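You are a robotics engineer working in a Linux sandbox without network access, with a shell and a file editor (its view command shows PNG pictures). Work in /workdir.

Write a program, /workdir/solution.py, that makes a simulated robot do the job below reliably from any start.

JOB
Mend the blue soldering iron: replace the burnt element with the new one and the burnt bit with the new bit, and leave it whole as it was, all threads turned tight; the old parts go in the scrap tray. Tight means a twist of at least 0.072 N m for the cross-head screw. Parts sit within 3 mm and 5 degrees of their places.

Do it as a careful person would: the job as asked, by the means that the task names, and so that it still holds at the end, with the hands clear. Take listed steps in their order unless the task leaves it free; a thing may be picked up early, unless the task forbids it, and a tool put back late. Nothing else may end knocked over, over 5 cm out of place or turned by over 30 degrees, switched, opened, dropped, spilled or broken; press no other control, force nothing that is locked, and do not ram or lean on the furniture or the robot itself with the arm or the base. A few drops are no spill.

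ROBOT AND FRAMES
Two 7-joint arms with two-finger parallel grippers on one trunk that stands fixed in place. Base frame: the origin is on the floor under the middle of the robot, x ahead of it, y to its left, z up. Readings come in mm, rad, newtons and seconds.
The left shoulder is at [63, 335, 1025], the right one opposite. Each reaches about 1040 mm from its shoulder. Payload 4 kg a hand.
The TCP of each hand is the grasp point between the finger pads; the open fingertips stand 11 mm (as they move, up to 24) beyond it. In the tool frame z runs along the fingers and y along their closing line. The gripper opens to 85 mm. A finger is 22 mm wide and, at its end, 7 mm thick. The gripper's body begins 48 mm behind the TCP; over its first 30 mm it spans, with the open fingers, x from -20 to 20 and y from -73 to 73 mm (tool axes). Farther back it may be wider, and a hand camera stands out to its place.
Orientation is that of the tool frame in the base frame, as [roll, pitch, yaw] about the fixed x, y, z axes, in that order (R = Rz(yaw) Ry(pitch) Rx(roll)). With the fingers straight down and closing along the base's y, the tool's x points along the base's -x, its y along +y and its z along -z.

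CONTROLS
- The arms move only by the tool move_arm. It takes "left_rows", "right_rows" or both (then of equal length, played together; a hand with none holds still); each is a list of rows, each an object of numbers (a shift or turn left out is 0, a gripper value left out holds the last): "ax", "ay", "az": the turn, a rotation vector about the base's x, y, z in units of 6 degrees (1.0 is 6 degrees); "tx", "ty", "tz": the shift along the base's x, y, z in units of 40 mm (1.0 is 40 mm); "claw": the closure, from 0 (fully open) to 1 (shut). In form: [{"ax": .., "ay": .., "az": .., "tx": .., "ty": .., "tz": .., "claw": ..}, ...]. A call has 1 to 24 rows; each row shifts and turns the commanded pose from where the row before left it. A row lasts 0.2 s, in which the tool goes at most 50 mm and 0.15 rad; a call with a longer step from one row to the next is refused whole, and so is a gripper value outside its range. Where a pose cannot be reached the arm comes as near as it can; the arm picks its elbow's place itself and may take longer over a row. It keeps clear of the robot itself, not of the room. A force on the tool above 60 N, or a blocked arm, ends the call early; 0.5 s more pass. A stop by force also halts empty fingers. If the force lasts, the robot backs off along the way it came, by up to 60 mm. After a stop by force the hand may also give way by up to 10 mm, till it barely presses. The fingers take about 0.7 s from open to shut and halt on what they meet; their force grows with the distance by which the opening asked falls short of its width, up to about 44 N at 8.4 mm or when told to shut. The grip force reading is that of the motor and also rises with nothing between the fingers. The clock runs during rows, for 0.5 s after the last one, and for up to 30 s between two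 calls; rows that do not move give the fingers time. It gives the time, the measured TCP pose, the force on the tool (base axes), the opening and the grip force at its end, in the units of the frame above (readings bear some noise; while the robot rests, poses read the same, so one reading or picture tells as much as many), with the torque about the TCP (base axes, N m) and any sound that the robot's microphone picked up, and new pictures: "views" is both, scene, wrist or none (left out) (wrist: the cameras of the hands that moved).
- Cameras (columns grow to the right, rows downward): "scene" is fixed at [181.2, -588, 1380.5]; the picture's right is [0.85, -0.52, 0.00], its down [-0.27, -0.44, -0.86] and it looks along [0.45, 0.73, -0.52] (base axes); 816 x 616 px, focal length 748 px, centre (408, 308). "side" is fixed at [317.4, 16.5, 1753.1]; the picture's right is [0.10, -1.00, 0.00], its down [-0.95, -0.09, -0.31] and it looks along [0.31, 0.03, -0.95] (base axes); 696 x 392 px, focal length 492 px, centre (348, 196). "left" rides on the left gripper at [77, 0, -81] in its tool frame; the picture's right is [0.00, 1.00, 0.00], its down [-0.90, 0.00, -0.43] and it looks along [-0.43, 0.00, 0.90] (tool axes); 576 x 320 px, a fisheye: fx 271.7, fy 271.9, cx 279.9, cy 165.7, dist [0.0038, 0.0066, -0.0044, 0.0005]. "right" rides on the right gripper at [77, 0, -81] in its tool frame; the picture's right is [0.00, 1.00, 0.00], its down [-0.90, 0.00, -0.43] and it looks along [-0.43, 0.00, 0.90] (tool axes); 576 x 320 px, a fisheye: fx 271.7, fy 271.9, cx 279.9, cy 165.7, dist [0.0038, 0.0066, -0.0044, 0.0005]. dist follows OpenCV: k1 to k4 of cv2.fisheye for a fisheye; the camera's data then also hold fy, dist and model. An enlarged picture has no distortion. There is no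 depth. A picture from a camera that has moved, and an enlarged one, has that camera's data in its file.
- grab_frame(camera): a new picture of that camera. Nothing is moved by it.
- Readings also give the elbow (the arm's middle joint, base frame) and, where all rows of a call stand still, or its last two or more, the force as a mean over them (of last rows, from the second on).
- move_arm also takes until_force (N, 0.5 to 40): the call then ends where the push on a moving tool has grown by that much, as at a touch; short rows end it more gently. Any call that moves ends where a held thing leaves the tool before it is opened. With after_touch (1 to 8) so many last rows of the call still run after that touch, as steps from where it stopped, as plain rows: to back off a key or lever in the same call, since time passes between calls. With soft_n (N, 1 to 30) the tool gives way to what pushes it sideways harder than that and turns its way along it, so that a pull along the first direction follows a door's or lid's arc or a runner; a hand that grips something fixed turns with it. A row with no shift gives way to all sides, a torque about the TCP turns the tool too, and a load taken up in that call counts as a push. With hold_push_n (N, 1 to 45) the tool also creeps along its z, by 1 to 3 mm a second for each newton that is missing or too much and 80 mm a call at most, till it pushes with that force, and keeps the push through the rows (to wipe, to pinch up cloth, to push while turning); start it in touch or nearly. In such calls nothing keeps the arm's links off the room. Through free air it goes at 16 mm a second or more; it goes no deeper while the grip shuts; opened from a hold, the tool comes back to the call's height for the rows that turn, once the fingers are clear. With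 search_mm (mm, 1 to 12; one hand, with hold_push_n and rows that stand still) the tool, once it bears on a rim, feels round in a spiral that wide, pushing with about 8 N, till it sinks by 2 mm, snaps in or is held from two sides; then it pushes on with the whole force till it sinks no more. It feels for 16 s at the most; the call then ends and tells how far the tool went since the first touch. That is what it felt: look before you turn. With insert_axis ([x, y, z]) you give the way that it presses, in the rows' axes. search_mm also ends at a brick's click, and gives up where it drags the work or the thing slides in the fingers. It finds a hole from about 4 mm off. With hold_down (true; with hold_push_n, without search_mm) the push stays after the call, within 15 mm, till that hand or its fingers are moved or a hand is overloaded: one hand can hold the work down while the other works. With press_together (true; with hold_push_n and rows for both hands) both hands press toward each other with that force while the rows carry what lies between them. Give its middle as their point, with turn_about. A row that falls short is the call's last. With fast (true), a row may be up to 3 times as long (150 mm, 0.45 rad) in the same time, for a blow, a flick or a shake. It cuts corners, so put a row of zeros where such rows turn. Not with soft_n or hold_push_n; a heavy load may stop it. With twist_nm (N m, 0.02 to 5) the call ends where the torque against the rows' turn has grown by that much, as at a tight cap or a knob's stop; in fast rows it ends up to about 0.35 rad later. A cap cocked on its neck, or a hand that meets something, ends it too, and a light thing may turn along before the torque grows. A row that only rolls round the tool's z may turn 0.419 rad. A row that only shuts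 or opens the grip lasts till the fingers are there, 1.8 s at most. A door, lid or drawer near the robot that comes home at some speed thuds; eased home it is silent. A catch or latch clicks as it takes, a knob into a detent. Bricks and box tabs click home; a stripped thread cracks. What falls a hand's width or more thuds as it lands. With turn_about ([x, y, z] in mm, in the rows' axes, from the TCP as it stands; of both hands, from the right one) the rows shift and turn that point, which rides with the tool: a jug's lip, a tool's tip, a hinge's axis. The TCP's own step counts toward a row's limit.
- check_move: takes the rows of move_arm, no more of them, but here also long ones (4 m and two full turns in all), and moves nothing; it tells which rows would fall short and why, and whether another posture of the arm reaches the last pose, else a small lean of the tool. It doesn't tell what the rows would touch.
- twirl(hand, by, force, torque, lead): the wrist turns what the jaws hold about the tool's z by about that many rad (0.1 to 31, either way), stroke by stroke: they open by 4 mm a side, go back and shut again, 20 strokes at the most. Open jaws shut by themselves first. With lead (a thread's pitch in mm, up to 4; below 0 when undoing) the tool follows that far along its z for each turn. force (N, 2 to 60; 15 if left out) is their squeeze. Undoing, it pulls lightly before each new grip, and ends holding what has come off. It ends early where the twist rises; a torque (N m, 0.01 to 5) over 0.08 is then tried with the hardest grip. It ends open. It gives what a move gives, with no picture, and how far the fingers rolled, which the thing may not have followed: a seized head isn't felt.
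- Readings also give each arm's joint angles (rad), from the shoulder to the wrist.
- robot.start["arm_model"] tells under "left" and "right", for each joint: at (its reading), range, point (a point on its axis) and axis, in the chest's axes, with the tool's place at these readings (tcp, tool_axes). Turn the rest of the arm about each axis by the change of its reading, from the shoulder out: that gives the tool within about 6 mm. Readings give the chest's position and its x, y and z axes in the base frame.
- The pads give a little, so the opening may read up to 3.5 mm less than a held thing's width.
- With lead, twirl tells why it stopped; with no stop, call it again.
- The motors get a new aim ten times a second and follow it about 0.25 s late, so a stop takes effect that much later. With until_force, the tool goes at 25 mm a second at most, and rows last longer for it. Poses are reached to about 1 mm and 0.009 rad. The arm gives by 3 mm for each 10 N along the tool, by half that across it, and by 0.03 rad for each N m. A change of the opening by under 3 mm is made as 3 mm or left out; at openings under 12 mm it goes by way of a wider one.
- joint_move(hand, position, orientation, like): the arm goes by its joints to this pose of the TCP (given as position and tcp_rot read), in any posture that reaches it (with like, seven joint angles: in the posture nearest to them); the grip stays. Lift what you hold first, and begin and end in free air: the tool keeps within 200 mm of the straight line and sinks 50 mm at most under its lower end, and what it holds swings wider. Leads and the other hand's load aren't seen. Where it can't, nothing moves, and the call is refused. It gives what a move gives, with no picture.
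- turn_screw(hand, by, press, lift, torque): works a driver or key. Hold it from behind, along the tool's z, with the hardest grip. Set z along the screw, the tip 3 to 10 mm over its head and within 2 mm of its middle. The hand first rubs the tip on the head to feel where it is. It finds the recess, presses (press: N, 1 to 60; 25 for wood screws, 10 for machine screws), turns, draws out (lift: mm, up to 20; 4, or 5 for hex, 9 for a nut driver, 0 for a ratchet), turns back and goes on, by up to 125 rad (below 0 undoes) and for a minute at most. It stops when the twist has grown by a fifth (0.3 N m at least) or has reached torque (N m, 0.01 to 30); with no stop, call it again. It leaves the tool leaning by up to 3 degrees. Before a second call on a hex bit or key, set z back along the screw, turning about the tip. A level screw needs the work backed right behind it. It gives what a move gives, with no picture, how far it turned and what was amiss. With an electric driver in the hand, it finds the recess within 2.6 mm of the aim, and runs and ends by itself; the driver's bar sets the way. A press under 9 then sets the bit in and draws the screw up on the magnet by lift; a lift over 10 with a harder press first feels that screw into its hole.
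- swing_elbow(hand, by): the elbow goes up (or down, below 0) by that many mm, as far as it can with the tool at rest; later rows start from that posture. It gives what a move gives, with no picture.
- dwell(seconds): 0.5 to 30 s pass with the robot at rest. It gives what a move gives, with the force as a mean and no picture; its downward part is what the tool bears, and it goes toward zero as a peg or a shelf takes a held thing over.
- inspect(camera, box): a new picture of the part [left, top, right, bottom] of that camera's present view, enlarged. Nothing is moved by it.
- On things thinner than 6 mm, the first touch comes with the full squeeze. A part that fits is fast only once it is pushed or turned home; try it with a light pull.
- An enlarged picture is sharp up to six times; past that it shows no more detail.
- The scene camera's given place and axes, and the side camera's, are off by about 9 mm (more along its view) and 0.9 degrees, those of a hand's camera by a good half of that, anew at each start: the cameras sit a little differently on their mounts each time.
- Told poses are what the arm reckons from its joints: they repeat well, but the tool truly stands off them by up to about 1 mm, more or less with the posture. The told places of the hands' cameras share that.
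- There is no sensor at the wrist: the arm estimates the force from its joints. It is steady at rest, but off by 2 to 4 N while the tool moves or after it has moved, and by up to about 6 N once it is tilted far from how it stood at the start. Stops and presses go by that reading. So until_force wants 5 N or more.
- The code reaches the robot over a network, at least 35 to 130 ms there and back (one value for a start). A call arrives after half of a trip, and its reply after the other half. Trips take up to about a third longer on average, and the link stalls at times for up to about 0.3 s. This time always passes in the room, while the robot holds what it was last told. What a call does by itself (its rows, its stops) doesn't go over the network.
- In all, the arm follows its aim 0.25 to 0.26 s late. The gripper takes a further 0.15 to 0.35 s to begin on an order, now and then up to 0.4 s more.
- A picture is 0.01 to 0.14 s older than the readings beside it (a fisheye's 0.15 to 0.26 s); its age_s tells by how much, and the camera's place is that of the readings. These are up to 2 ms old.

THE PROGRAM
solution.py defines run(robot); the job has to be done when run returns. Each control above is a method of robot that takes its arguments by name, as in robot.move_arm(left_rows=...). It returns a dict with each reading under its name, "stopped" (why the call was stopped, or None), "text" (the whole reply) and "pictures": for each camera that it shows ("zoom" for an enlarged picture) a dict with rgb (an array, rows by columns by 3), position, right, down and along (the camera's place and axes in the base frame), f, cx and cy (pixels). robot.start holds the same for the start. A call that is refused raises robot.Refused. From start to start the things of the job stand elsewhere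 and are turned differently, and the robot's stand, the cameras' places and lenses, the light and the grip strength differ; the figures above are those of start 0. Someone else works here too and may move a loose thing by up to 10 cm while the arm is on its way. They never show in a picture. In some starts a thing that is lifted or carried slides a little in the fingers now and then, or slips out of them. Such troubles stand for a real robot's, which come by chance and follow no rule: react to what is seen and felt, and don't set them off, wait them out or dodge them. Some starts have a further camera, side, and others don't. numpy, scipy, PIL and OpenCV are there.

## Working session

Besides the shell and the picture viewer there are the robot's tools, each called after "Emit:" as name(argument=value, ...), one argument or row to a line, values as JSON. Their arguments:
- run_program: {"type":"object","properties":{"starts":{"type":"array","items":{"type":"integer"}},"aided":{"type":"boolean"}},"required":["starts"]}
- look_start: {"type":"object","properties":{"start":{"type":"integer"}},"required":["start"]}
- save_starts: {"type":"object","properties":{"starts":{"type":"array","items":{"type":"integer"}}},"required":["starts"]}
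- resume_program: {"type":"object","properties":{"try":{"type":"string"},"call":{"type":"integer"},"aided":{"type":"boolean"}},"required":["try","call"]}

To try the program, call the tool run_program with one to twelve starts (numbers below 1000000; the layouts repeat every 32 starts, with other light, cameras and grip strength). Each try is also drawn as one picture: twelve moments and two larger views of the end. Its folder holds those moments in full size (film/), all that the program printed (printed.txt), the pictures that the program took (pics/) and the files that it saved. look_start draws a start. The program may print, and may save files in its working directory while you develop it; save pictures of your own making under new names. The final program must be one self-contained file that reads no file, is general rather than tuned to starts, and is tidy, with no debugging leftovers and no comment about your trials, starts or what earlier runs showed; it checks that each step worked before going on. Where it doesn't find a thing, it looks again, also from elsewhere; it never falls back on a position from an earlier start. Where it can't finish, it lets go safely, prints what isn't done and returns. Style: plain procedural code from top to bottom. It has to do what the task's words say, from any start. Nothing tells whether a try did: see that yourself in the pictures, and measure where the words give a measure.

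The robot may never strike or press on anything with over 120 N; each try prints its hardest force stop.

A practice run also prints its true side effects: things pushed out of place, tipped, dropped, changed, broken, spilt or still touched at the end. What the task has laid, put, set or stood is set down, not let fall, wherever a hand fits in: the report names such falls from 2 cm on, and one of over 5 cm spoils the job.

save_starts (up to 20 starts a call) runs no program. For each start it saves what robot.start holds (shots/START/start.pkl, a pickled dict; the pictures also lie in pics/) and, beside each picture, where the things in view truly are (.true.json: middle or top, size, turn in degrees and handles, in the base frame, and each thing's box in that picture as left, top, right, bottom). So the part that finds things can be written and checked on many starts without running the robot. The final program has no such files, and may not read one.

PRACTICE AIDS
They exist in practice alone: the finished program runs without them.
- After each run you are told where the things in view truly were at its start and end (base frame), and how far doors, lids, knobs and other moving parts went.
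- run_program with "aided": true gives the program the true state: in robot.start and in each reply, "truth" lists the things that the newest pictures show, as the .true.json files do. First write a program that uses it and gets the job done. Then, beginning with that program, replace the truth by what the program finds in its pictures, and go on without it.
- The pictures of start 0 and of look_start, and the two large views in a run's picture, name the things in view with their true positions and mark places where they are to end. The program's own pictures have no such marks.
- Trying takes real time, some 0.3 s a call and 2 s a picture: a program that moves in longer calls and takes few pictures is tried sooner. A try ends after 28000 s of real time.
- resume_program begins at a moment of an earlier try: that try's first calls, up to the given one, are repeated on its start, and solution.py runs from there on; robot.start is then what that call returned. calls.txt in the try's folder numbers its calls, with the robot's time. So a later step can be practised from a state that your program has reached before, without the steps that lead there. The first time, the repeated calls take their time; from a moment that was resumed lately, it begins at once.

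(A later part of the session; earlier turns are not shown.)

```bash
cd /workdir && cat src/p3.py src/p4.py src/p5.py
```

```text
# ---------------------------------------------------------------- pictures

MOUNT = np.array([77.0, 0, -81]), about(Y, -25.42) @ about(UP, 90)


def snap(hand, box):
    """An enlarged picture from a hand's camera, taken at rest."""
    time.sleep(0.3)
    picture = call("inspect", camera=hand, box=[int(v) for v in box])["pictures"]["zoom"]
    return {"hand": hand, "tool": pose(hand), "opening": width(hand), "rgb": picture["rgb"],
            "f": picture["f"], "centre": np.array([picture["cx"], picture["cy"]]) - 0.5}


def look(hand, point, reach):
    """A picture of all that lies within reach of a point."""
    seen = place(invert(join(pose(hand), state["mounts"][hand])), point)
    aside = np.hypot(*seen[:2]) + 1e-6
    middle = 272 * np.arctan2(aside, seen[2]) * seen[:2] / aside + (280, 166)
    half = np.clip(272 * reach / np.linalg.norm(seen), 27, 159)
    middle = np.clip(middle, (half + 90, half), (470 - half, 320 - half))
    return snap(hand, np.r_[middle - half, middle + half])


def camera(view):
    return join(view["tool"], state["mounts"][view["hand"]])


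def project(view, points):
    seen = place(invert(camera(view)), points)
    return seen[..., :2] / np.maximum(seen[..., 2:], 1) * view["f"] + view["centre"]


def rays(view, pixels):
    return np.concatenate([(pixels - view["centre"]) / view["f"], np.ones_like(pixels[..., :1])], -1) @ camera(view)[1].T


# ---------------------------------------------------------------- fitting shapes to pictures

@functools.lru_cache(None)
def sample_shape(kind, spacing):
    """Points and tangents on a shape's edges; heights, radii and slopes on its round wall."""
    shape = SHAPES[kind]
    points, tangents, wall = [np.empty((0, 3))], [np.empty((0, 3))], [np.empty((0, 3))]
    for x, y, z, radius in shape.get("rims", []) + (shape.get("details", []) if spacing < 4 else []):
        angles = np.linspace(0, 2 * np.pi, int(6 * radius / spacing + 12 / max(spacing, 2)), endpoint=False)
        out = np.c_[np.cos(angles), np.sin(angles), 0 * angles]
        points.append(out * radius + (x, y, z))
        tangents.append(np.cross(UP, out))
    for a, b in np.array(shape.get("edges", ()), float):
        points.append(np.linspace(a, b, 2 * int(np.linalg.norm(b - a) / spacing) + 3)[1::2])
        tangents.append(unit(b - a) + 0 * points[-1])
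    profile = np.array(shape.get("profile", ()), float)
    for a, b in zip(profile, profile[1:]):
        if b[0] - a[0] > 2.5:
            steps = np.linspace(a, b, 2 * int((b[0] - a[0] + 4) / spacing) + 3)[1::2]
            wall.append(np.c_[steps, np.full(len(steps), (b[1] - a[1]) / (b[0] - a[0]))])
    return np.vstack(points), np.vstack(tangents), np.vstack(wall).T


def outline(view, kind, positions, axes, spacing):
    """For many poses of a shape: the points of its edges and silhouette, their pixels and the lines' normals there."""
    points, tangents, (z, radius, slope) = sample_shape(kind, spacing)
    eye = ((camera(view)[0] - positions)[:, None] @ axes)[:, 0]
    cosine = (radius - slope * (z - eye[:, 2:])) / np.hypot(eye[:, :1], eye[:, 1:2])
    points, tangents = [np.tile(points, (len(eye), 1, 1))], [np.tile(tangents, (len(eye), 1, 1))]
    for sign in (-1, 1):
        angle = np.arctan2(eye[:, 1:2], eye[:, :1]) + sign * np.arccos(np.clip(cosine, -1, 1))
        out = np.stack([np.cos(angle), np.sin(angle), 0 * angle], -1)
        points.append(out * radius[:, None] + z[:, None] * UP)
        tangents.append((out * slope[:, None] + UP) * (np.abs(cosine) < 0.9)[..., None])
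    points = np.concatenate(points, 1) @ np.swapaxes(axes, 1, 2) + positions[:, None]
    pixels = project(view, points)
    along = project(view, points + np.concatenate(tangents, 1) @ np.swapaxes(axes, 1, 2)) - pixels
    return points, pixels, along[..., ::-1] * (1, -1) / (np.linalg.norm(along, axis=-1, keepdims=True) + 1e-6)


def behind_fingers(view, points):
    start = place(invert(view["tool"]), points)
    way = state["mounts"][view["hand"]][0] - start
    tip, half = fingertip(view["opening"]), view["opening"] / 2
    hidden = np.zeros(points.shape[:-1], bool)
    for low, high in (((-11.6, half + 1, tip - 39), (11.6, half + 9, tip - 1)), ((-11.6, half + 8, tip - 39), (11.6, half + 17, tip - 7)),
                      ((-21, half + 1, -90), (21, 76, tip - 39)), ((-38, 0, -120), (38, 45, -55))):
        for mirror in ((1, 1, 1), (1, -1, 1)):
            cuts = (np.array([low, high])[:, None] * mirror - start.reshape(-1, 3)) / (way.reshape(-1, 3) + 1e-9)
            hidden |= (np.maximum(cuts.min(0).max(1), 0) < np.minimum(cuts.max(0).min(1), 1)).reshape(hidden.shape)
    return hidden


def behind_part(view, points, kind, frame):
    if kind in ("rack", "spares"):
        return (np.abs(place(invert(frame), points)) < (68, 24, 21.5)).all(1)
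    if "profile" not in SHAPES[kind]:
        return np.zeros(len(points), bool)
    z, radius = np.array(SHAPES[kind]["profile"], float).T
    start = place(invert(frame), points)
    way = place(invert(frame), camera(view)[0]) - start
    nearest = np.maximum(-(start * way)[:, :2].sum(1) / (way * way)[:, :2].sum(1), 0.003)
    shares = np.c_[(z - start[:, 2:]) / way[:, 2:], nearest]
    limit = np.c_[np.tile(radius, (len(points), 1)), np.interp(start[:, 2] + nearest * way[:, 2], z, radius, 0, 0)]
    out = np.linalg.norm(start[:, None, :2] + shares[..., None] * way[:, None, :2], axis=-1)
    return ((out < limit - 0.3) & (shares > 0.002) & (shares < 1)).any(1)


def sample(image, pixels):
    flat = np.resize(np.clip(pixels, -9, 9999).astype(np.float32), (pixels.size // 2000 + 1, 1000, 2))
    values = cv2.remap(image, flat, None, cv2.INTER_LINEAR).reshape(-1, image.shape[2])
    return values[:pixels.size // 2].reshape(pixels.shape[:-1] + image.shape[2:])


def doubled(normals):
    return np.stack([normals[..., 0] ** 2 - normals[..., 1] ** 2, 2 * normals[..., 0] * normals[..., 1]], -1)


def blurred(view, blur):
    return cv2.GaussianBlur(view["rgb"].astype(np.float32), (0, 0), float(np.clip(blur, 1, 15)))


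def edge_map(view, blur):
    """The direction of the picture's edges as a doubled angle, at a blur of so many pixels."""
    blur = 1.4 ** round(np.log(np.clip(blur, 1, 15)) / np.log(1.4))
    if blur not in view:
        gy, gx = np.gradient(np.sqrt(blurred(view, blur) + 10) * blur, axis=(0, 1))
        view[blur] = np.dstack([(gx * gx - gy * gy).sum(2), 2 * (gx * gy).sum(2)]) / ((gx * gx + gy * gy).sum(2, keepdims=True) + 0.5)
    return view[blur]


def carried(parts, frame):
    """The parts, moved as one body till the first has that pose."""
    return [(parts[0][0], frame)] + [(kind, join(frame, join(invert(parts[0][1]), own))) for kind, own in parts[1:]]


def fit(views, parts, spread, move):
    """Better a move of the parts, so that their outline lies on the edges in the views; gives what refine gives."""
    origin = parts[0][1]
    others = [(kind_of(name), frame) for name, frame in things.items()]
    others += [(kind_of(name), join(pose(hand), grasp)) for hand, (name, grasp) in held.items()]
    others = [(kind, frame) for kind, frame in others if all(kind != k or np.linalg.norm(frame[0] - f[0]) > 25 for k, f in parts)]
    for reach in np.geomspace(1.5, 0.35, 6):
        frame = join(origin, (move[:3], turn(move[3:])))
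        moved = carried(parts, frame)
        rates, offsets, weights, scales, shares = [], [], [], [], []
        for view in views:
            lines = [outline(view, kind, f[0][None], f[1][None], 1.5) for kind, f in moved]
            points, pixels, normals = (np.vstack([line[k][0] for line in lines]) for k in range(3))
            shown = normals.any(1) & (pixels > 5).all(1) & (pixels < np.array(view["rgb"].shape[1::-1]) - 6).all(1)
            if parts[0][0] != "pad":
                shown &= ~behind_fingers(view, points)
            for kind, f in moved + others:
                shown &= ~behind_part(view, points, kind, f)
            points, pixels, normals = points[shown], pixels[shown], normals[shown]
            if len(points) < 8:
                continue
            eye, facing = camera(view)
            zoom = view["f"] / ((points - eye) @ facing[:, 2])
            push = np.c_[normals, -((pixels - view["centre"]) * normals).sum(1) / view["f"]] @ facing.T
            offset, weight = nearest_edges(view, pixels, normals, max(2, reach * zoom.mean()))
            rates.append(np.c_[push @ origin[1], np.cross(points - frame[0], push) @ origin[1]])
            offsets.append(offset / zoom)
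            weights.append(weight)
            scales.append(np.maximum(0.2, 0.8 / zoom))
            shares.append(1 / (np.linalg.norm(pixels[:, None] - pixels, axis=2) < 0.8 * zoom).sum(1))      # lines that overlap count once
        if not rates:
            return origin, 0
        rates, offsets, weights, scales, shares = map(np.concatenate, (rates, offsets, weights, scales, shares))
        step = np.zeros(6)
        for scale in np.geomspace(reach, reach / 4, 5):
            trust = weights / (1 + ((offsets - rates @ step) / np.maximum(scale, scales)) ** 2) ** 2 / (4 * scales) ** 2
            step = np.linalg.solve(rates.T @ (rates * trust[:, None]) + np.diag(spread ** -2), rates.T @ (trust * offsets) - move / spread ** 2)
        move = move + step
    agree = (shares * weights) @ (np.abs(offsets - rates @ step) < 1.5 * scales)
    return join(origin, (move[:3], turn(move[3:]))), agree / max(shares.sum() + 10, 0.25 * len(shown))


def nearest_edges(view, pixels, normals, reach):
    """How far the best edge lies from each pixel along its normal, and how clear it is."""
    image, edges = blurred(view, 1), edge_map(view, 1)
    steps = np.arange(-reach - 1, reach + 1.01, 0.5)
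    across = pixels[:, None] + normals[:, None] * steps[:, None]
    cut = sum(sample(image, across + k * normals[:, None, ::-1] * (1, -1)) for k in (-1.5, 0, 1.5)) / 3
    slope = np.linalg.norm(cut[:, 2:] - cut[:, :-2], axis=2) / np.sqrt(cut[:, 1:-1].mean(2) + 10)
    peak = (slope[:, 1:-1] >= slope[:, 2:]) & (slope[:, 1:-1] > slope[:, :-2])
    merit = np.sqrt(slope[:, 1:-1]) * peak * np.exp(-(steps[2:-2] / reach) ** 2)
    best, each = merit.argmax(1) + 1, np.arange(len(pixels))
    a, b, c = (slope[each, best + k] for k in (-1, 0, 1))
    offset = steps[best + 1] + np.clip(0.25 * (a - c) / np.minimum(a - 2 * b + c, -1e-6), -0.25, 0.25)
    straight = (unit(sample(edges, across[each, best + 1]) + 1e-9) * doubled(normals)).sum(1) > 0.7
    return offset, np.clip(b / 0.8, 0, 1) * peak.any(1) * straight


def rate_poses(views, parts, positions, axes, slack, spacing):
    """How well edges run along the parts' outlines, to within slack, for many poses of the first part."""
    score = np.zeros(len(positions))
    for view in views:
        seen = np.flatnonzero((np.abs(project(view, positions) - 288) < 288 + 1e9 * (len(positions) < 999)).all(1))
        for some in np.array_split(seen, len(seen) // 3000 + 1) if len(seen) else ():
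            edges = edge_map(view, 0.6 * slack * view["f"] / np.linalg.norm(positions[seen[::50]] - camera(view)[0], axis=1).mean())
            for kind, (offset, turned) in carried(parts, (np.zeros(3), np.eye(3))):
                _, pixels, normals = outline(view, kind, positions[some] + axes[some] @ offset, axes[some] @ turned, spacing)
                score[some] += (sample(edges, pixels) * doubled(normals)).sum((1, 2))
    return score


def refine(views, parts, spread):
    """Move parts as one body, by about spread (mm and degrees, in the first part's axes), onto the edges in the views.

    Gives the first part's pose and the share of the visible outline that lies on edges.
    """
    origin, dice = parts[0][1], np.random.default_rng(0)
    spread = np.maximum(spread, 1e-3) * np.repeat([1, np.pi / 180], 3)
    moves, stride = np.zeros((1, 6)), 1.0
    for slack in np.geomspace(max(spread[:3].max() / 2, 0.6), 0.5, 3):
        moves = np.vstack([moves, moves[dice.integers(len(moves), size=500)] + dice.normal(size=(500, 6)) * stride])
        shifts, turns = np.split(moves * spread, 2, 1)
        score = rate_poses(views, parts, place(origin, shifts), origin[1] @ turn(turns), slack, max(3, 2 * slack))
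        moves = moves[np.argsort(0.01 * score.max() * (moves ** 2).sum(1) - score)[:15]]
        stride *= 0.4
    return fit(views, parts, spread, moves[0] * spread)


def rate_colour(views, points, colour, blur):
    """Above 0 where the views mostly show that colour."""
    score = np.zeros(len(points))
    for view in views:
        rgb = sample(blurred(view, blur * view["f"] / np.linalg.norm(points - camera(view)[0], axis=1).mean()), project(view, points))
        off = np.linalg.norm(-np.diff(np.log(rgb + 5)) - COLOURS[colour][:2], axis=1) / COLOURS[colour][2]
        score += np.maximum(1 - off ** 2, -0.3) * (rgb.min(1) > 0) * ~behind_fingers(view, points)
    return score


def contrast(view, grid, grain, hidden=False):
    """How each place of a grid stands out from its surroundings in a view; not a number where it is hidden."""
    zoom = view["f"] / np.linalg.norm(grid.mean((0, 1)) - camera(view)[0])
    rgb = sample(blurred(view, grain * zoom / 2), project(view, grid))
    shown = cv2.erode(((rgb.min(2) > 0) & ~(behind_fingers(view, grid) | hidden)).astype(np.float32), np.ones((5, 5)))
    levels = np.dstack([np.log(rgb + 10), np.ones_like(shown)]) * shown[..., None]
    fine, coarse = (cv2.GaussianBlur(levels, (0, 0), blur / grain) + 1e-6 for blur in (1.8, 8))
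    return np.where(shown[..., None], fine / fine[..., 3:] - coarse / coarse[..., 3:], np.nan)


def rate_change(views, grid, grain, skip):
    """Above 0 where all the views show something that was not there at first and is no part of a known thing."""
    before = [contrast(view, grid, grain) for view in state["first views"]]
    changes, coarse = [], grid[::3, ::3]
    for view in views:
        way = camera(view)[0] - coarse
        room = np.min([gaps(coarse + way * rise / way[..., 2:], 0, skip) for rise in np.linspace(0, 15, 10) ** 2], 0)
        now = contrast(view, grid, grain, cv2.resize(room, grid.shape[1::-1]) < 1)
        changes += [np.linalg.norm(now - then, axis=2) for then in before]
    return np.nan_to_num(np.fmin.reduce(changes)) - 0.15


@functools.lru_cache(None)
def screw_surface():
    """Points on a screw, about its middle; their normals; and whether they are on the thread."""
    profile = np.array([(0, 0), (0, 2.4), (9.5, 2.4), (9.5, 4.5), (18, 4.5), (19, 3.5), (19, 2.8), (16, 0)])
    out = np.array([heading(degrees) for degrees in range(0, 360, 5)])
    rings = [(z, radius, *unit(b - a)) for a, b in zip(profile, profile[1:])
             for z, radius in np.linspace(a, b, int(3 * np.linalg.norm(b - a)) + 2)]
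    z, radius, rise, spread = np.repeat(rings, len(out), 0).T[..., None]
    out = np.tile(out, (len(rings), 1))
    return out * radius + (z - 9.5) * UP, out * rise - spread * UP, ((z < 9.5) & (rise > 0)).ravel()


def screw_image(axes, way):
    """How grey a screw looks from a direction, cast on the level of its middle at a pixel to the mm; and its mask."""
    points, normals, thread = screw_surface()
    points, halfway = points @ axes.T, unit(way + UP) @ axes
    facing = normals @ halfway
    facing[thread] = np.hypot(np.maximum(facing[thread], 0), 0.9 * halfway[2])
    grey = np.clip((facing - 0.6) / 0.3, -0.25, 1) * np.where(thread, 0.72, 1)
    order = np.argsort(points @ way)
    columns, rows = np.clip(2 * (points - np.outer(points[:, 2], way / way[2]))[order, :2] + 41, 0, 81).astype(int).T
    image = np.zeros((82, 82, 2), np.float32)
    image[rows, columns] = np.c_[grey[order], np.ones_like(grey)]
    image, cover = cv2.split(cv2.resize(cv2.GaussianBlur(image, (0, 0), 1.2), (41, 41), interpolation=cv2.INTER_AREA))
    return image, cv2.dilate((cover > 0.3).astype(np.uint8), cv2.getStructuringElement(cv2.MORPH_ELLIPSE, (9, 9)))


def match_screw(views, grid, free, skip):
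    """The likeliest pose of a loose screw on the free places of a grid, and its quality.

    Its edges are too faint to go by: only the faces that mirror the ceiling are grey, the others mirror the bench.
    """
    trusts = [cv2.dilate(rate_change([view], grid + 2.5 * UP, 1, skip).astype(np.float32), np.ones((13, 13))) for view in views]
    inner, found = np.s_[20:-20, 20:-20], []
    for tilt, height, yaws in ((0, 9.5, [0]), (180, 9.5, [0]), (90, 4.5, range(0, 360, 6))):
        middles = grid + height * UP
        greys = [np.sqrt(sample(blurred(view, 1), project(view, middles))) @ np.float32((-0.6, 0, 1)) for view in views]
        for axes in (about(UP, yaw) @ about(Y, tilt) for yaw in yaws):
            score = 0
            for view, grey, trust in zip(views, greys, trusts):
                image, mask = screw_image(axes, unit(camera(view)[0] - grid.mean((0, 1))))
                match = cv2.matchTemplate(grey, image, cv2.TM_CCOEFF_NORMED, mask=mask)
                score += np.where(np.abs(match) < 0.99, match, 0) * np.clip(trust / 0.2, 0, 1)[inner] * (free & (grey != 0))[inner]
            found.append((score.max() / len(views) - 0.15, middles[inner].reshape(-1, 3)[score.argmax()], axes))
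    quality, middle, axes = max(found, key=lambda each: each[0])
    axes = axes if abs(axes[2, 2]) < 0.7 else about(Y, 180)     # upright, it is gripped low whichever end is up
    return (middle - 9.5 * axes[:, 2], axes), quality


def refine_loose(views, parts, spread):
    """Refine the pose of a thing that rests on the bench, turning it about its middle.

    A lying bit's flanks mirror the bench, so its edges at a coarser blur count for its quality too.
    """
    kind, frame = parts[0]
    body = [("pivot", join(frame, (np.array(SHAPES[kind]["spot"]), np.eye(3)))), *parts]
    pivot, quality = refine(views, body, spread)
    frame = carried(body, pivot)[1][1]
    if kind == "bit":
        coarse = rate_poses(views, parts, frame[0][None], frame[1][None], 2, 2.5)[0] / len(views) / 65
        quality = max(quality, (quality + coarse) / 2)
    return frame, quality


def search(views, parts, middle, reach, passed=()):
    """Find parts, the first of which rests on the bench within reach (x, y) of middle; gives its pose and the fit's quality.

    The places in passed and other known things of the same shape are passed over.
    """
    kind, shape = parts[0][0], SHAPES[parts[0][0]]
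    spot, grain, found = np.array(shape["spot"], float), shape["grain"], [(None, 0)]
    itself = [name for name, frame in things.items() if frame is parts[0][1]]
    twins = [place(frame, spot) for name, frame in things.items() if kind_of(name) == kind and name not in itself]
    grid = np.dstack(np.meshgrid(*[np.arange(m - r, m + r, grain) for m, r in zip(middle, reach)], [state["bench"]]))
    for name in TOPS.keys() & things.keys() if kind in THICKNESS else ():
        offset, half, top = TOPS[name]
        grid[(np.abs(place(invert(things[name]), grid)[..., :2] - offset) < half).all(2), 2] += top
    free = grid[..., 0] > BENCH_EDGE
    for point in [*twins, *passed, *decoys * (grain < 3)]:
        free &= np.linalg.norm((grid - point)[..., :2], axis=2) > min(0.6 * shape["size"], 50)
    if kind == "screw":
        return match_screw(views, grid, free, itself)
    changed = cv2.dilate(rate_change(views, grid + 2.5 * UP, grain, itself), np.ones((5, 5)))[free] if grain < 3 else None
    for tilt, height, colour in shape["rests"]:
        if kind == "element" and max(quality for _, quality in found) > 0.65:
            break
        anchors = grid[free] + height * UP
        score = rate_colour(views, anchors, colour, grain / 3) if colour else changed
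        if score is not None:
            anchors = anchors[np.argsort(-score)[:min(3000, (score > 0).sum())]]
        notch = 100 * grain / shape["size"]
        yaws = np.arange(0, 360, notch / (np.sin(np.radians(tilt)) or 1)) if colour or tilt else (0, 60)
        axes = np.tile([about(UP, yaw) @ about(Y, tilt) for yaw in yaws], (len(anchors), 1, 1))
        positions = np.repeat(anchors, len(yaws), 0) - axes @ spot
        keep = np.argsort(-rate_poses(views, parts, positions, axes, grain, 4 * grain))[:2000]
        positions, axes = positions[keep], axes[keep]
        score = rate_poses(views, parts, positions, axes, 0.8 * grain, grain)
        for _ in range(min(6, len(score))):
            guess = positions[score.argmax()], axes[score.argmax()]
            score[np.linalg.norm(positions - guess[0], axis=1) + 30 * np.linalg.norm(axes - guess[1], axis=(1, 2)) < 5 * grain] = -1e9
            near = sorted(views, key=lambda view: np.abs(project(view, place(guess, spot)) - (288, 230)).max())[:3]
            spread = (2, grain / 1.5, 5, notch / 2, 4, 0) if tilt else (grain / 1.5, grain / 1.5, 2, 0, 0, 15 if "profile" in shape else 3)
            found.append(refine_loose(near, carried(parts, guess), spread))
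            if "edges" in shape:        # it looks much the same from both ends
                found.append(refine(near, carried(parts, spun(found[-1][0], 180)), (1, 1, 1, 0, 0, 1)))
    return max(found, key=lambda each: each[1])


# ---------------------------------------------------------------- calibrating the hands' cameras

def bench_matches(views):
    """Spots of the bench's grain that two views share, as (view, pixels, view, pixels)."""
    sift, found, pairs = cv2.SIFT_create(3000, contrastThreshold=0.005), [], []
    grid = np.dstack(np.meshgrid(np.arange(380, 880.0), np.arange(-650, 650.0), [state["bench"]]))
    for view in views:
        pixels = project(view, grid).astype(np.float32)
        flat = cv2.remap(cv2.cvtColor(view["rgb"], cv2.COLOR_RGB2GRAY), pixels, None, cv2.INTER_LINEAR)
        inside = (pixels > 5).all(2) & (pixels < (570, 350)).all(2)
        keys, marks = sift.detectAndCompute(flat, inside.astype(np.uint8))
        spots = np.array([key.pt for key in keys]).reshape(-1, 2)
        if len(spots) > 15:
            found.append((view, spots, marks, project(view, np.c_[spots, 0 * spots[:, 0]] + grid[0, 0])))
    for a, b in itertools.combinations(found, 2):
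        near = (np.linalg.norm(a[1][:, None] - b[1], axis=2) < 60).astype(np.uint8)
        same = [(m[0].queryIdx, m[0].trainIdx) for m in cv2.BFMatcher().knnMatch(a[2], b[2], 2, mask=near)
                if len(m) == 2 and m[0].distance < 0.7 * m[1].distance]
        if len(same) > 15:
            i, j = np.array(same).T
            good = cv2.findHomography(a[1][i], b[1][j], cv2.RANSAC, 1.0)[1].ravel() > 0
            if good.sum() > 15:
                pairs.append((a[0], a[3][i[good]], b[0], b[3][j[good]]))
    return pairs


def on_level(view, pixels, height):
    eye, ways = camera(view)[0], rays(view, pixels)
    return eye + ways * (height - eye[2]) / ways[..., 2:]


def find_pads(view):
    """Where the middle of the finger pads is seen, in the camera's axes, and where it is, in the tool's."""
    middle = np.array([11, 0, fingertip(view["opening"]) - 20.5])
    frame = join(view["tool"], (middle, np.eye(3)))
    parts = [("pad", shifted(frame, frame[1][:, 1] * s * (view["opening"] / 2 + 4.1))) for s in (-1, 1)]
    found, quality = refine([view], parts, (1.5, 1, 3, 0, 0, 0))
    return place(invert(camera(view)), frame[0] + found[0] - parts[0][1][0]), middle, quality


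def calibrate(hand, views, pad_views):
    """Find how the camera sits on the hand, from the bench's grain and the finger pads; gives the bench's height."""
    pairs, pads = bench_matches(views), []
    if len(pairs) < 3:
        raise Failed("the %s camera could not be calibrated" % hand)

    def misfit(x):
        mount = state["mounts"][hand] = MOUNT[0] + x[:3], about(x[3:6], 1) @ MOUNT[1]
        grain = [(on_level(a, p, x[6]) - on_level(b, q, x[6])).ravel() * (200 / (200 + len(p))) for a, p, b, q in pairs]
        fingers = [np.tile(place(mount, seen) - middle, 100) for seen, middle, quality in pads if quality > 0.35]
        return np.concatenate(grain + fingers + [x[:3] / 3])

    x = np.r_[np.zeros(6), state["bench"]]
    for _ in range(3):
        x = least_squares(misfit, x, loss="soft_l1", f_scale=0.5).x
        misfit(x)
        pads[:] = [find_pads(view) for view in pad_views]
    return x[6]
```

```bash
cd /workdir && cat src/p6.py src/p7.py
```

```text
# ---------------------------------------------------------------- finding the things

SCREWS = {"first screw": 180, "second screw": 300, "third screw": 60}       # their bearings on the iron
# Feet of the parts in their hosts' frames; the iron's origin is the middle of the flange's top.
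ELEMENT_SEAT, BIT_SEAT, SPARE_BIT_SEAT = (0, 0, -12.5), (0, 0, 64), (45, 0, 6)
TIGHT, LOOSE = -9.5, -4.5
WORK_AREA = (620, 0), (215, 520)
OVERVIEWS = ((600, 250, 1100, 170, 5), (500, 230, 1080, 170, 30), (470, 70, 1120, 180, 25), (580, 330, 1080, 90, 25),
             (560, 260, 1090, 20, 0))


def upright(point):
    return np.array(point, float), np.eye(3)


def screw_seat(name, height):
    return upright(22 * heading(SCREWS[name]) + height * UP)


def put_on(name, host, seat):
    things[name], hosts[name] = join(things[host], seat), host


def group(name):
    """The names of a thing's host and of all that sits on it, the host first."""
    host = hosts.get(name, name)
    return [host] + [guest for guest in things if hosts.get(guest) == host]


def parts_of(names):
    return [(kind_of(name), things[name]) for name in names]


def move_group(names, frame):
    things.update(zip(names, [own for _, own in carried(parts_of(names), frame)]))


def overviews(hand, askew=0):
    views = []
    park(other_hand(hand))
    for x, y, z, side, tilt in OVERVIEWS:
        begin_route(hand, [[(np.array([x, y * SIDE[hand], z], float), tool_axes(side * SIDE[hand] + askew, tilt))]], width(hand))
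        views.append(snap(hand, (120, 0, 440, 320)))
    park(hand)
    return views


def survey():
    """Calibrate both cameras and find all the things of the job."""
    views, heights = [], []
    for hand in HANDS:
        own = overviews(hand)
        pad_views = [snap(hand, (130, 180, 430, 320))]
        set_fingers(hand, 8)
        pad_views.append(snap(hand, (230, 180, 330, 280)))
        set_fingers(hand, 85)
        heights.append(calibrate(hand, own, pad_views))
        views += own
    state["bench"], state["first views"] = np.mean(heights), list(views)
    guests = {"iron": {"old element": upright(ELEMENT_SEAT), "old bit": upright(BIT_SEAT),
                       **{name: screw_seat(name, TIGHT) for name in SCREWS}},
              "spares": {"new bit": upright(SPARE_BIT_SEAT)}}
    for name in ("iron", "tray", "rack", "spares", "driver", "new element"):
        parts = [(kind_of(name), upright((0, 0, 0)))] + [(kind_of(guest), seat) for guest, seat in guests.get(name, {}).items()]
        frame, quality = search(views, parts, *WORK_AREA)
        if quality < 0.5:
            views += overviews("left", 25) + overviews("right", 25)
            frame, quality = search(views, parts, *WORK_AREA)
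        if quality < 0.45:
            raise Failed("the %s was not found" % name)
        things[name] = frame
        for guest, seat in guests.get(name, {}).items():
            put_on(guest, name, seat)
    decoys[:] = place(things["iron"], [(x, y, 0) for x in (-24, 48) for y in (-40, 40)])       # the stand's own screws


def iron_is_bare(view):
    """Whether the iron shows its blue top, with no element on it."""
    points = place(things["iron"], [18 * heading(degrees) for degrees in range(0, 360, 15)])
    return rate_colour([view], points, "blue", 1).sum() > 0


def sight(hand, name, rise=0):
    """Measure where a thing's host stands now; gives the view if it was seen. On the iron it looks so high up."""
    names = group(name)
    parts, shape = parts_of(names), SHAPES[kind_of(names[0])]
    middle = place(parts[0][1], shape["spot"])
    if names[0] == "iron":
        view = look(hand, middle + (10 + rise / 2) * UP, 45 + 0.6 * rise)
        frame, quality = refine([view], parts[:1] if iron_is_bare(view) else parts, (2, 2, 2, 0, 0, 0.7))
    else:
        view = look(hand, middle, shape["size"] + 70)
        lean = 2 * (parts[0][1][1][2, 2] < 0.9)
        near = refine_loose([view], parts, (2, 2, 2, lean, lean, 10 if "profile" in shape else 2))
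        far = search([view], parts, middle[:2], [min(3 * shape["size"], 110)] * 2)
        frame, quality = far if far[1] > near[1] + 0.05 else near
        if shape is SHAPES["element"] and quality > 0.45:
            frame = refine([view], carried(parts, frame), (0, 0, 0, 0, 0, 30))[0]
        if "edges" in shape and names != ["rack"] and frame[1][:, 0] @ parts[0][1][1][:, 0] < 0:
            frame, quality = refine([view], carried(parts, spun(frame, 180)), (1, 1, 1, 0, 0, 1))
    if quality > 0.45:
        move_group(names, frame)
    return view if quality > 0.45 else None


def seen_at(view, name):
    """Whether a part is seen where it should sit on its host; its pose is brought up to date."""
    frame, quality = refine([view], parts_of([name]), (0.7, 0.7, 1.5, 0.7, 0.7, 2 if kind_of(name) == "element" else 0))
    seen = quality > 0.27 and not (hosts[name] == "iron" and iron_is_bare(view))
    if seen:
        things[name] = frame
    return seen


def confirm(hand, name, rise=0):
    """Look for a thing where it should be, also from higher up, else search the bench; tell whether it was there."""
    for attempt in range(3):
        if attempt:
            shift_by(hand, 30 * UP - 15 * pose(hand)[1][:, 2], step=10, until_force=10)
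        view = sight(hand, name, rise)
        if view and (name not in hosts or seen_at(view, name)):
            return True
    lost = name if view else group(name)[0]
    if lost == "iron":
        raise Failed("the iron is not seen")
    hunt(lost, things[lost][0])
    return False


def look_over(spot, height, reach, tilts):
    """Views of all within reach of a spot on the bench; with the tool's tilt at 25 the camera looks straight down."""
    hand, target, views = HANDS[bool(spot[1] < 0)], np.array([*spot, state["bench"]]), []
    park(other_hand(hand))
    for tilt in tilts:
        routes = [[backed((target, tool_axes(side, tilt)), height + more)] for side in range(100, 280, 20) for more in (0, 60, 130)]
        eyes = np.array([place(tool, MOUNT[0]) for tool, in routes])
        hidden = np.min([gaps(target + share * (eyes - target), 0) for share in np.linspace(0.15, 0.8, 14)], 0) < 5
        with contextlib.suppress(NoWay):
            begin_route(hand, routes, width(hand), extra=np.arange(len(routes)) % 3 + 2 * hidden)
            if hand not in held and width(hand) < 80:
                set_fingers(hand, 85)
            views.append(look(hand, target, reach))
    return views


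def sightings(parts, place_lost):
    """Look over the bench, from the place where a thing was lost outward, and closely at all that seems to be it."""
    shape, passed = SHAPES[parts[0][0]], []
    height, stride = (170, 130) if shape["grain"] < 3 else (270, 190)
    margin, tilt = ((50, 25), (110, 10), (20, 45), (80, 25))[state["vain hunts"] % 4]
    spots = itertools.product(*[np.arange(middle - half + margin, middle + half, stride) for middle, half in zip(*WORK_AREA)])
    for spot in sorted([place_lost[:2], *spots], key=lambda spot: np.linalg.norm(np.subtract(spot, place_lost[:2]))):
        views = look_over(spot, height, 200, [tilt])
        for _ in range(3 * len(views)):
            frame, quality = search(views, parts, spot, (200, 200), passed)
            if quality < 0.38:
                break
            passed.append(place(frame, shape["spot"]))
            closer = look_over(passed[-1][:2], height, shape["size"] + 45, [25, 55])
            if closer:
                yield search(closer, parts, passed[-1][:2], (40, 40))


def hunt(name, place_lost=(*WORK_AREA[0], 0)):
    """Find a thing anywhere on the bench."""
    names, best = [name] if name in hosts else group(name), (None, 0.4)
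    last_known = {each: things.pop(each) for each in names if each in things}
    parts = [(kind_of(each), last_known.get(each, upright(place_lost))) for each in names]
    try:
        for found in sightings(parts, place_lost):
            best = max(best, found, key=lambda each: each[1])
            if best[1] > 0.5:
                break
    finally:
        things.update(last_known)
    if best[0] is None:
        state["vain hunts"] += 1        # the next one looks from other places
        raise Failed("the %s was not found again" % name)
    hosts.pop(name, None)
    things.update(zip(names, [own for _, own in carried(parts, best[0])]))
    for hand in HANDS:
        park(hand)


# ---------------------------------------------------------------- taking, carrying and setting down

# Grips as (tilt of the tool against the part's axis, height on the part, where that point lies in the tool frame).
GRIPS = {
    ("screw", "standing"): [(74, 11.5, (-11.7, 0, 22.1)), (66, 11.5, (-11.4, 0, 23.6))],
    ("screw", "lying"): [(90, 11.5, (-11, 0, 21.5))],
    ("bit", "standing"): [(75, 39, (0, 0, 18)), (62, 41, (0, 0, 18))],
    ("bit", "lying"): [(90, 39, (0, 0, 21.5))],
    ("element", "standing"): [(tilt, 32, (0, 0, 15)) for tilt in (70, 58)] + [(80, 65, (0, 0, 15))],
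    ("element", "lying"): [(75, 32, (0, 0, 15)), (88, 55, (0, 0, 15))],
    ("driver", "lying"): [(90, 86, (0, 0, 13))],
}
# Holds for a thing that is hard to get at: height on the part, thickness there and the fingers' skew against its axis.
HOLDS = {"screw": [(14, 9, 0), (9.5, 19, 90)], "bit": [(39, 8, 0), (12, 8, 0), (31, 62, 90)],
         "element": [(55, 18, 0), (32, 18, 0), (85, 18, 0)], "driver": [(86, 27, 0), (35, 33, 0), (125, 6, 0)]}
OPENING = {"screw": 17, "bit": 22, "element": 40, "driver": 42}
DEEPEST = {"screw": 9.5, "bit": 23, "element": 11, "driver": 0}      # how far a part goes into a hole


def grip_pose(frame, toward, tilt, height, spot):
    """The tool's pose for a grip on a round part, with the wrist in the direction toward."""
    axes = frame[1] @ tool_axes(bearing(toward @ frame[1]), tilt)
    return place(frame, (0, 0, height)) - axes @ spot, axes


def stands(frame):
    return frame[1][2, 2] > 0.7


def lies(frame):
    return abs(frame[1][2, 2]) < 0.7


def on_iron(frame):
    off = frame[0] - things["iron"][0]
    return np.linalg.norm(off[:2]) < 30 and off[2] > -20


def rise_of(frame):
    """How far over the flange there is something to see, if the work is on the iron."""
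    return max((frame[0] - things["iron"][0])[2], 0)


def clear_of_tube(name, frame, tool):
    """A screw on the iron can be reached only from the outside."""
    if kind_of(name) != "screw" or not on_iron(frame):
        return True
    return unit((frame[0] - things["iron"][0])[:2]) @ unit(-tool[1][:2, 2]) > np.cos(np.radians(35))


def ways_to_take(name, grip):
    """Directions for the wrist, and for each the route into the grip and up."""
    frame = things[name]
    towards = [heading(side) for side in range(0, 360, 6)] if stands(frame) else [UP]
    tools = [(toward, grip_pose(frame, toward, *grip)) for toward in towards]
    tools = [(toward, tool) for toward, tool in tools if clear_of_tube(name, frame, tool)]
    return [toward for toward, _ in tools], [[backed(tool, 55), tool, shifted(tool, 30 * UP)] for _, tool in tools]


def ways_to_set(name, grasp, goals):
    """Numbers and spins of the goals, and for each the route: look-out, before, above, at the goal and away."""
    kind, choices, routes = kind_of(name), [], []
    for number, goal in enumerate(goals):
        spins = range(0, 360, 60 if kind == "element" else 6) if stands(goal) else [bearing(UP @ goal[1]) - bearing(-grasp[1][2])]
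        for spin in spins:
            tool = join(spun(goal, spin), invert(grasp))
            if clear_of_tube(name, goal, tool):
                above = shifted(tool, (DEEPEST[kind] + 14 if stands(goal) else 100) * UP)
                before = look_out = shifted(above, -70 * stands(goal) * unit(tool[1][:, 2] * (1, 1, 0)))
                if on_iron(goal):
                    look_out = things["iron"][0] - tool[1] @ (-10, 55 * (kind == "element"), 125), tool[1]
                choices.append((number, spin))
                routes.append([look_out, before, above, tool, backed(tool, 55)])
    return choices, routes


def choose_grip(name, goals, hands):
    """The cost, hand and grip that do best for taking the thing and setting it at one of the goals, and the posture there."""
    kind, rated = kind_of(name), []
    for hand in hands:
        for rank, grip in enumerate(GRIPS[kind, "standing" if stands(things[name]) else "lying"]):
            routes = ways_to_take(name, grip)[1]
            costs, postures = rate_routes(hand, routes, OPENING[kind], [name])
            cost, posture = costs.min() + 15 * (costs.min() > 10), None
            if goals and cost <= 10:
                routes = ways_to_set(name, join(invert(routes[0][1]), things[name]), goals)[1]
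                costs, postures = rate_routes(hand, routes, OPENING[kind], [name], postures[costs.argmin()])
                cost, posture = cost + costs.min(), postures[costs.argmin()]
            rated.append((cost + 0.4 * rank, hand, grip, posture))
    return min(rated, key=lambda each: each[0])


def see_grasp(hand, view=None, spread=(1.5, 0.3, 1.5, 0.3, 2, 0.3)):
    """Measure how the held thing lies between the fingers; spread is in the tool's axes. Tell whether it was seen."""
    name, grasp = held[hand]
    shape = SHAPES[kind_of(name)]
    view = view or look(hand, place(join(pose(hand), grasp), shape["spot"]), shape["size"] + 15)
    tool = pose(hand)
    parts = [("pivot", join(tool, upright((0, 0, 16)))), (kind_of(name), join(tool, grasp))]
    near, far = refine([view], parts, spread), refine([view], parts, 2.5 * np.array(spread))
    frame, quality = far if far[1] > near[1] + 0.08 else near
    if quality > 0.3:
        frame = carried(parts, frame)[1][1]
        if kind_of(name) == "element":
            frame = refine([view], [("element", frame)], (0, 0, 0, 0, 0, 6))[0]
        held[hand] = name, join(invert(tool), frame)
    return quality > 0.3


def back_off(hand, opening, distance):
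    set_fingers(hand, opening)
    move_to(hand, backed(pose(hand), distance), step=15)


def grip_and_lift(hand, name, tool, spot, thinnest, thickest):
    """Move into the grip, shut the fingers and lift; tell whether the thing came along, else back off."""
    kind, opening = kind_of(name), width(hand)
    stopped = move_to(hand, backed(tool, 30)) or move_to(hand, backed(tool, 3), step=5, until_force=8)
    if not stopped:
        settle(hand, spot, place(tool, spot), 0.7, 3)
        set_fingers(hand, 0)
    if stopped or not thinnest < width(hand) < thickest:
        back_off(hand, opening, 55)
        return False
    frame, host = things.pop(name), hosts.pop(name, None)
    homes.setdefault(name, frame)
    sideways = (place(tool, spot) - place(pose(hand), spot)) @ tool[1][:, 1]
    held[hand] = name, shifted(join(invert(pose(hand)), frame), -sideways * Y)
    if shift_by(hand, (DEEPEST[kind] + 12) * UP, step=4, until_force=15 if kind == "screw" else 40):
        del held[hand]
        things[name] = frame
        hosts.update({name: host} if host else {})
        back_off(hand, opening, 55)
        raise Failed("the %s does not come off" % name)
    return True


def loose_grip(name, hold, side, tilt):
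    """A grip with the pads' lowest corner: the tool's pose and the spot in its frame; side counts from a lying part's axis."""
    (height, thickness, skew), frame = hold, things[name]
    axes = tool_axes(side + lies(frame) * (bearing(frame[1][:, 2]) + skew), tilt)
    inset = (min(THICKNESS[kind_of(name)] / 2, 9) - 1) / np.abs(axes[2]).sum()
    spot = np.array([inset - 11, 0, fingertip(thickness) - inset])
    return (place(frame, (0, 0, height)) - axes @ spot, axes), spot


def set_in_the_open(hand, spot, tilt):
    """Set the held thing down on a free place that both hands reach; it is held at that spot of the tool frame."""
    name, grasp = held[hand]
    body = place(grasp, np.linspace(0, SHAPES[kind_of(name)]["profile"][-1][0], 9)[:, None] * UP)
    options = []
    for x, y, side in itertools.product((480, 520, 560), range(-300, 301, 40), range(0, 360, 45)):
        axes = tool_axes(side, tilt)
        tool = np.array([x, y, state["bench"] + 12]) - axes @ spot, axes
        points = place(tool, body)
        room = min(gaps(points, 0, bench=False).min(), points[:, 0].min() - 390, 90)
        options.append((0.005 * abs(y) + 0.1 * (90 - room), tool))
    costs, tools = zip(*sorted(options, key=lambda each: each[0])[:60])
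    tool = tools[begin_route(hand, [[shifted(tool, 80 * UP), tool] for tool in tools], width(hand) + 12, extra=np.array(costs))]
    shift_by(hand, -110 * UP, step=3, until_force=6)
    del held[hand]
    back_off(hand, width(hand) + 12, 90)
    hunt(name, place(tool, spot))


def lay_in_the_open(name):
    """Move a thing that is hard to get at to a free place, gripping it from whatever side there is room."""
    holds, sides, rated = HOLDS[kind_of(name)], list(itertools.product((0, 180), (0, 25, 45, 62))), []
    if not lies(things[name]):
        holds, sides = holds[:1], list(itertools.product(range(0, 360, 15), (45, 62)))
    for hand, (rank, hold) in itertools.product(HANDS, enumerate(holds)):
        tools = [loose_grip(name, hold, *side)[0] for side in sides]
        routes = [[backed(tool, 55), tool, shifted(tool, 30 * UP)] for tool in tools]
        rated.append((rate_routes(hand, routes, hold[1] + 10, [name])[0].min() + 0.5 * rank, hand, hold, routes))
    _, hand, hold, routes = min(rated, key=lambda each: each[0])
    park(other_hand(hand))
    set_fingers(hand, hold[1] + 10)
    best = begin_route(hand, routes, hold[1] + 10, [name])
    if confirm(hand, name):
        (tool, spot), tilt = loose_grip(name, hold, *sides[best]), sides[best][1] * lies(things[name])
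        if close(tool, routes[best][1], 5, 10) and grip_and_lift(hand, name, tool, spot, 3.5, hold[1] + 3):
            set_in_the_open(hand, spot, tilt)


def take(name, goals=(), hands=HANDS):
    """Grip a thing and lift it clear; gives the hand, or None if the thing turned out to be elsewhere."""
    kind = kind_of(name)
    for misses in range(9):
        cost, hand, grip, posture = choose_grip(name, goals, hands)
        loose = name not in hosts
        if cost > 15 and hosts.get(name) != "iron" or loose and (misses % 4 == 3 or kind == "screw" and not lies(things[name])):
            lay_in_the_open(name)
            continue
        park(other_hand(hand))
        set_fingers(hand, OPENING[kind])
        towards, routes = ways_to_take(name, grip)
        best = begin_route(hand, routes, OPENING[kind], [name], near=posture)
        if not confirm(hand, name, rise_of(things[name])):
            return None
        tool, widths = grip_pose(things[name], towards[best], *grip), THICKNESS[kind] + np.array([-2.5, 2.5])
        if close(tool, routes[best][1], 10, 7) and grip_and_lift(hand, name, tool, grip[2], *widths):
            return hand
    raise Failed("the %s could not be taken" % name)


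def lower_into(hand, goal, depth):
    """Put the held part's foot into a hole of that depth, trying a little to each side if it lands on the rim."""
    foot, axes = held[hand][1][0], pose(hand)[1]
    forward, across = unit(axes[:, 2] * (1, 1, 0)), axes[:, 1]
    for off in (0, 1.3 * forward, -1.3 * forward, 1.3 * across, -1.3 * across):
        mouth = goal[0] + depth * UP + off
        for height in (8, 5):
            shift_by(hand, mouth + height * UP - place(pose(hand), foot))
        settle(hand, foot, mouth + 2.5 * UP, 0.6, 3)
        shift_by(hand, -(depth + 6) * UP, step=2, until_force=6)
        short = (place(pose(hand), foot) - goal[0])[2]
        if 1 < short < depth - 3:
            shift_by(hand, -(short + 4) * UP, step=2, until_force=12, soft_n=3)
            short = (place(pose(hand), foot) - goal[0])[2]
        if short < max(2.4, depth / 3):
            return True
        shift_by(hand, (depth - short + 10) * UP, step=4)
    return False


def deliver(hand, host, seats, depth=0):
    """Set the held thing on one of the seats, given in the host's frame, and let go; depth is that of a seat's hole."""
    name = held[hand][0]
    kind = kind_of(name)
    for _ in range(6):
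        goals = [join(things[host], seat) if host else seat for seat in seats]
        choices, routes = ways_to_set(name, held[hand][1], goals)
        best = begin_route(hand, routes, width(hand))
        (number, spin), (_, before, _, planned, _) = choices[best], routes[best]
        if host and not confirm(hand, host, rise_of(goals[number])):
            continue
        see_grasp(hand)
        goal = spun(join(things[host], seats[number]) if host else seats[number], spin)
        tool = join(goal, invert(held[hand][1]))
        if not close(tool, planned, 10, 2.5):
            continue
        if depth:
            move_to(hand, before)
            done = not move_to(hand, shifted(tool, (DEEPEST[kind] + 14) * UP), until_force=10) and lower_into(hand, goal, depth)
        else:
            move_to(hand, shifted(tool, 15 * UP), until_force=10)
            shift_by(hand, -35 * UP, step=3, until_force=6)
            done = (pose(hand)[0] - tool[0])[2] < 6
        if done:
            del held[hand]
            things[name] = goal
            hosts.update({name: host} if depth else {})
            back_off(hand, OPENING[kind], 55 if depth else 90)
            return
        shift_by(hand, 15 * UP)
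    raise Failed("the %s could not be set down" % name)
```

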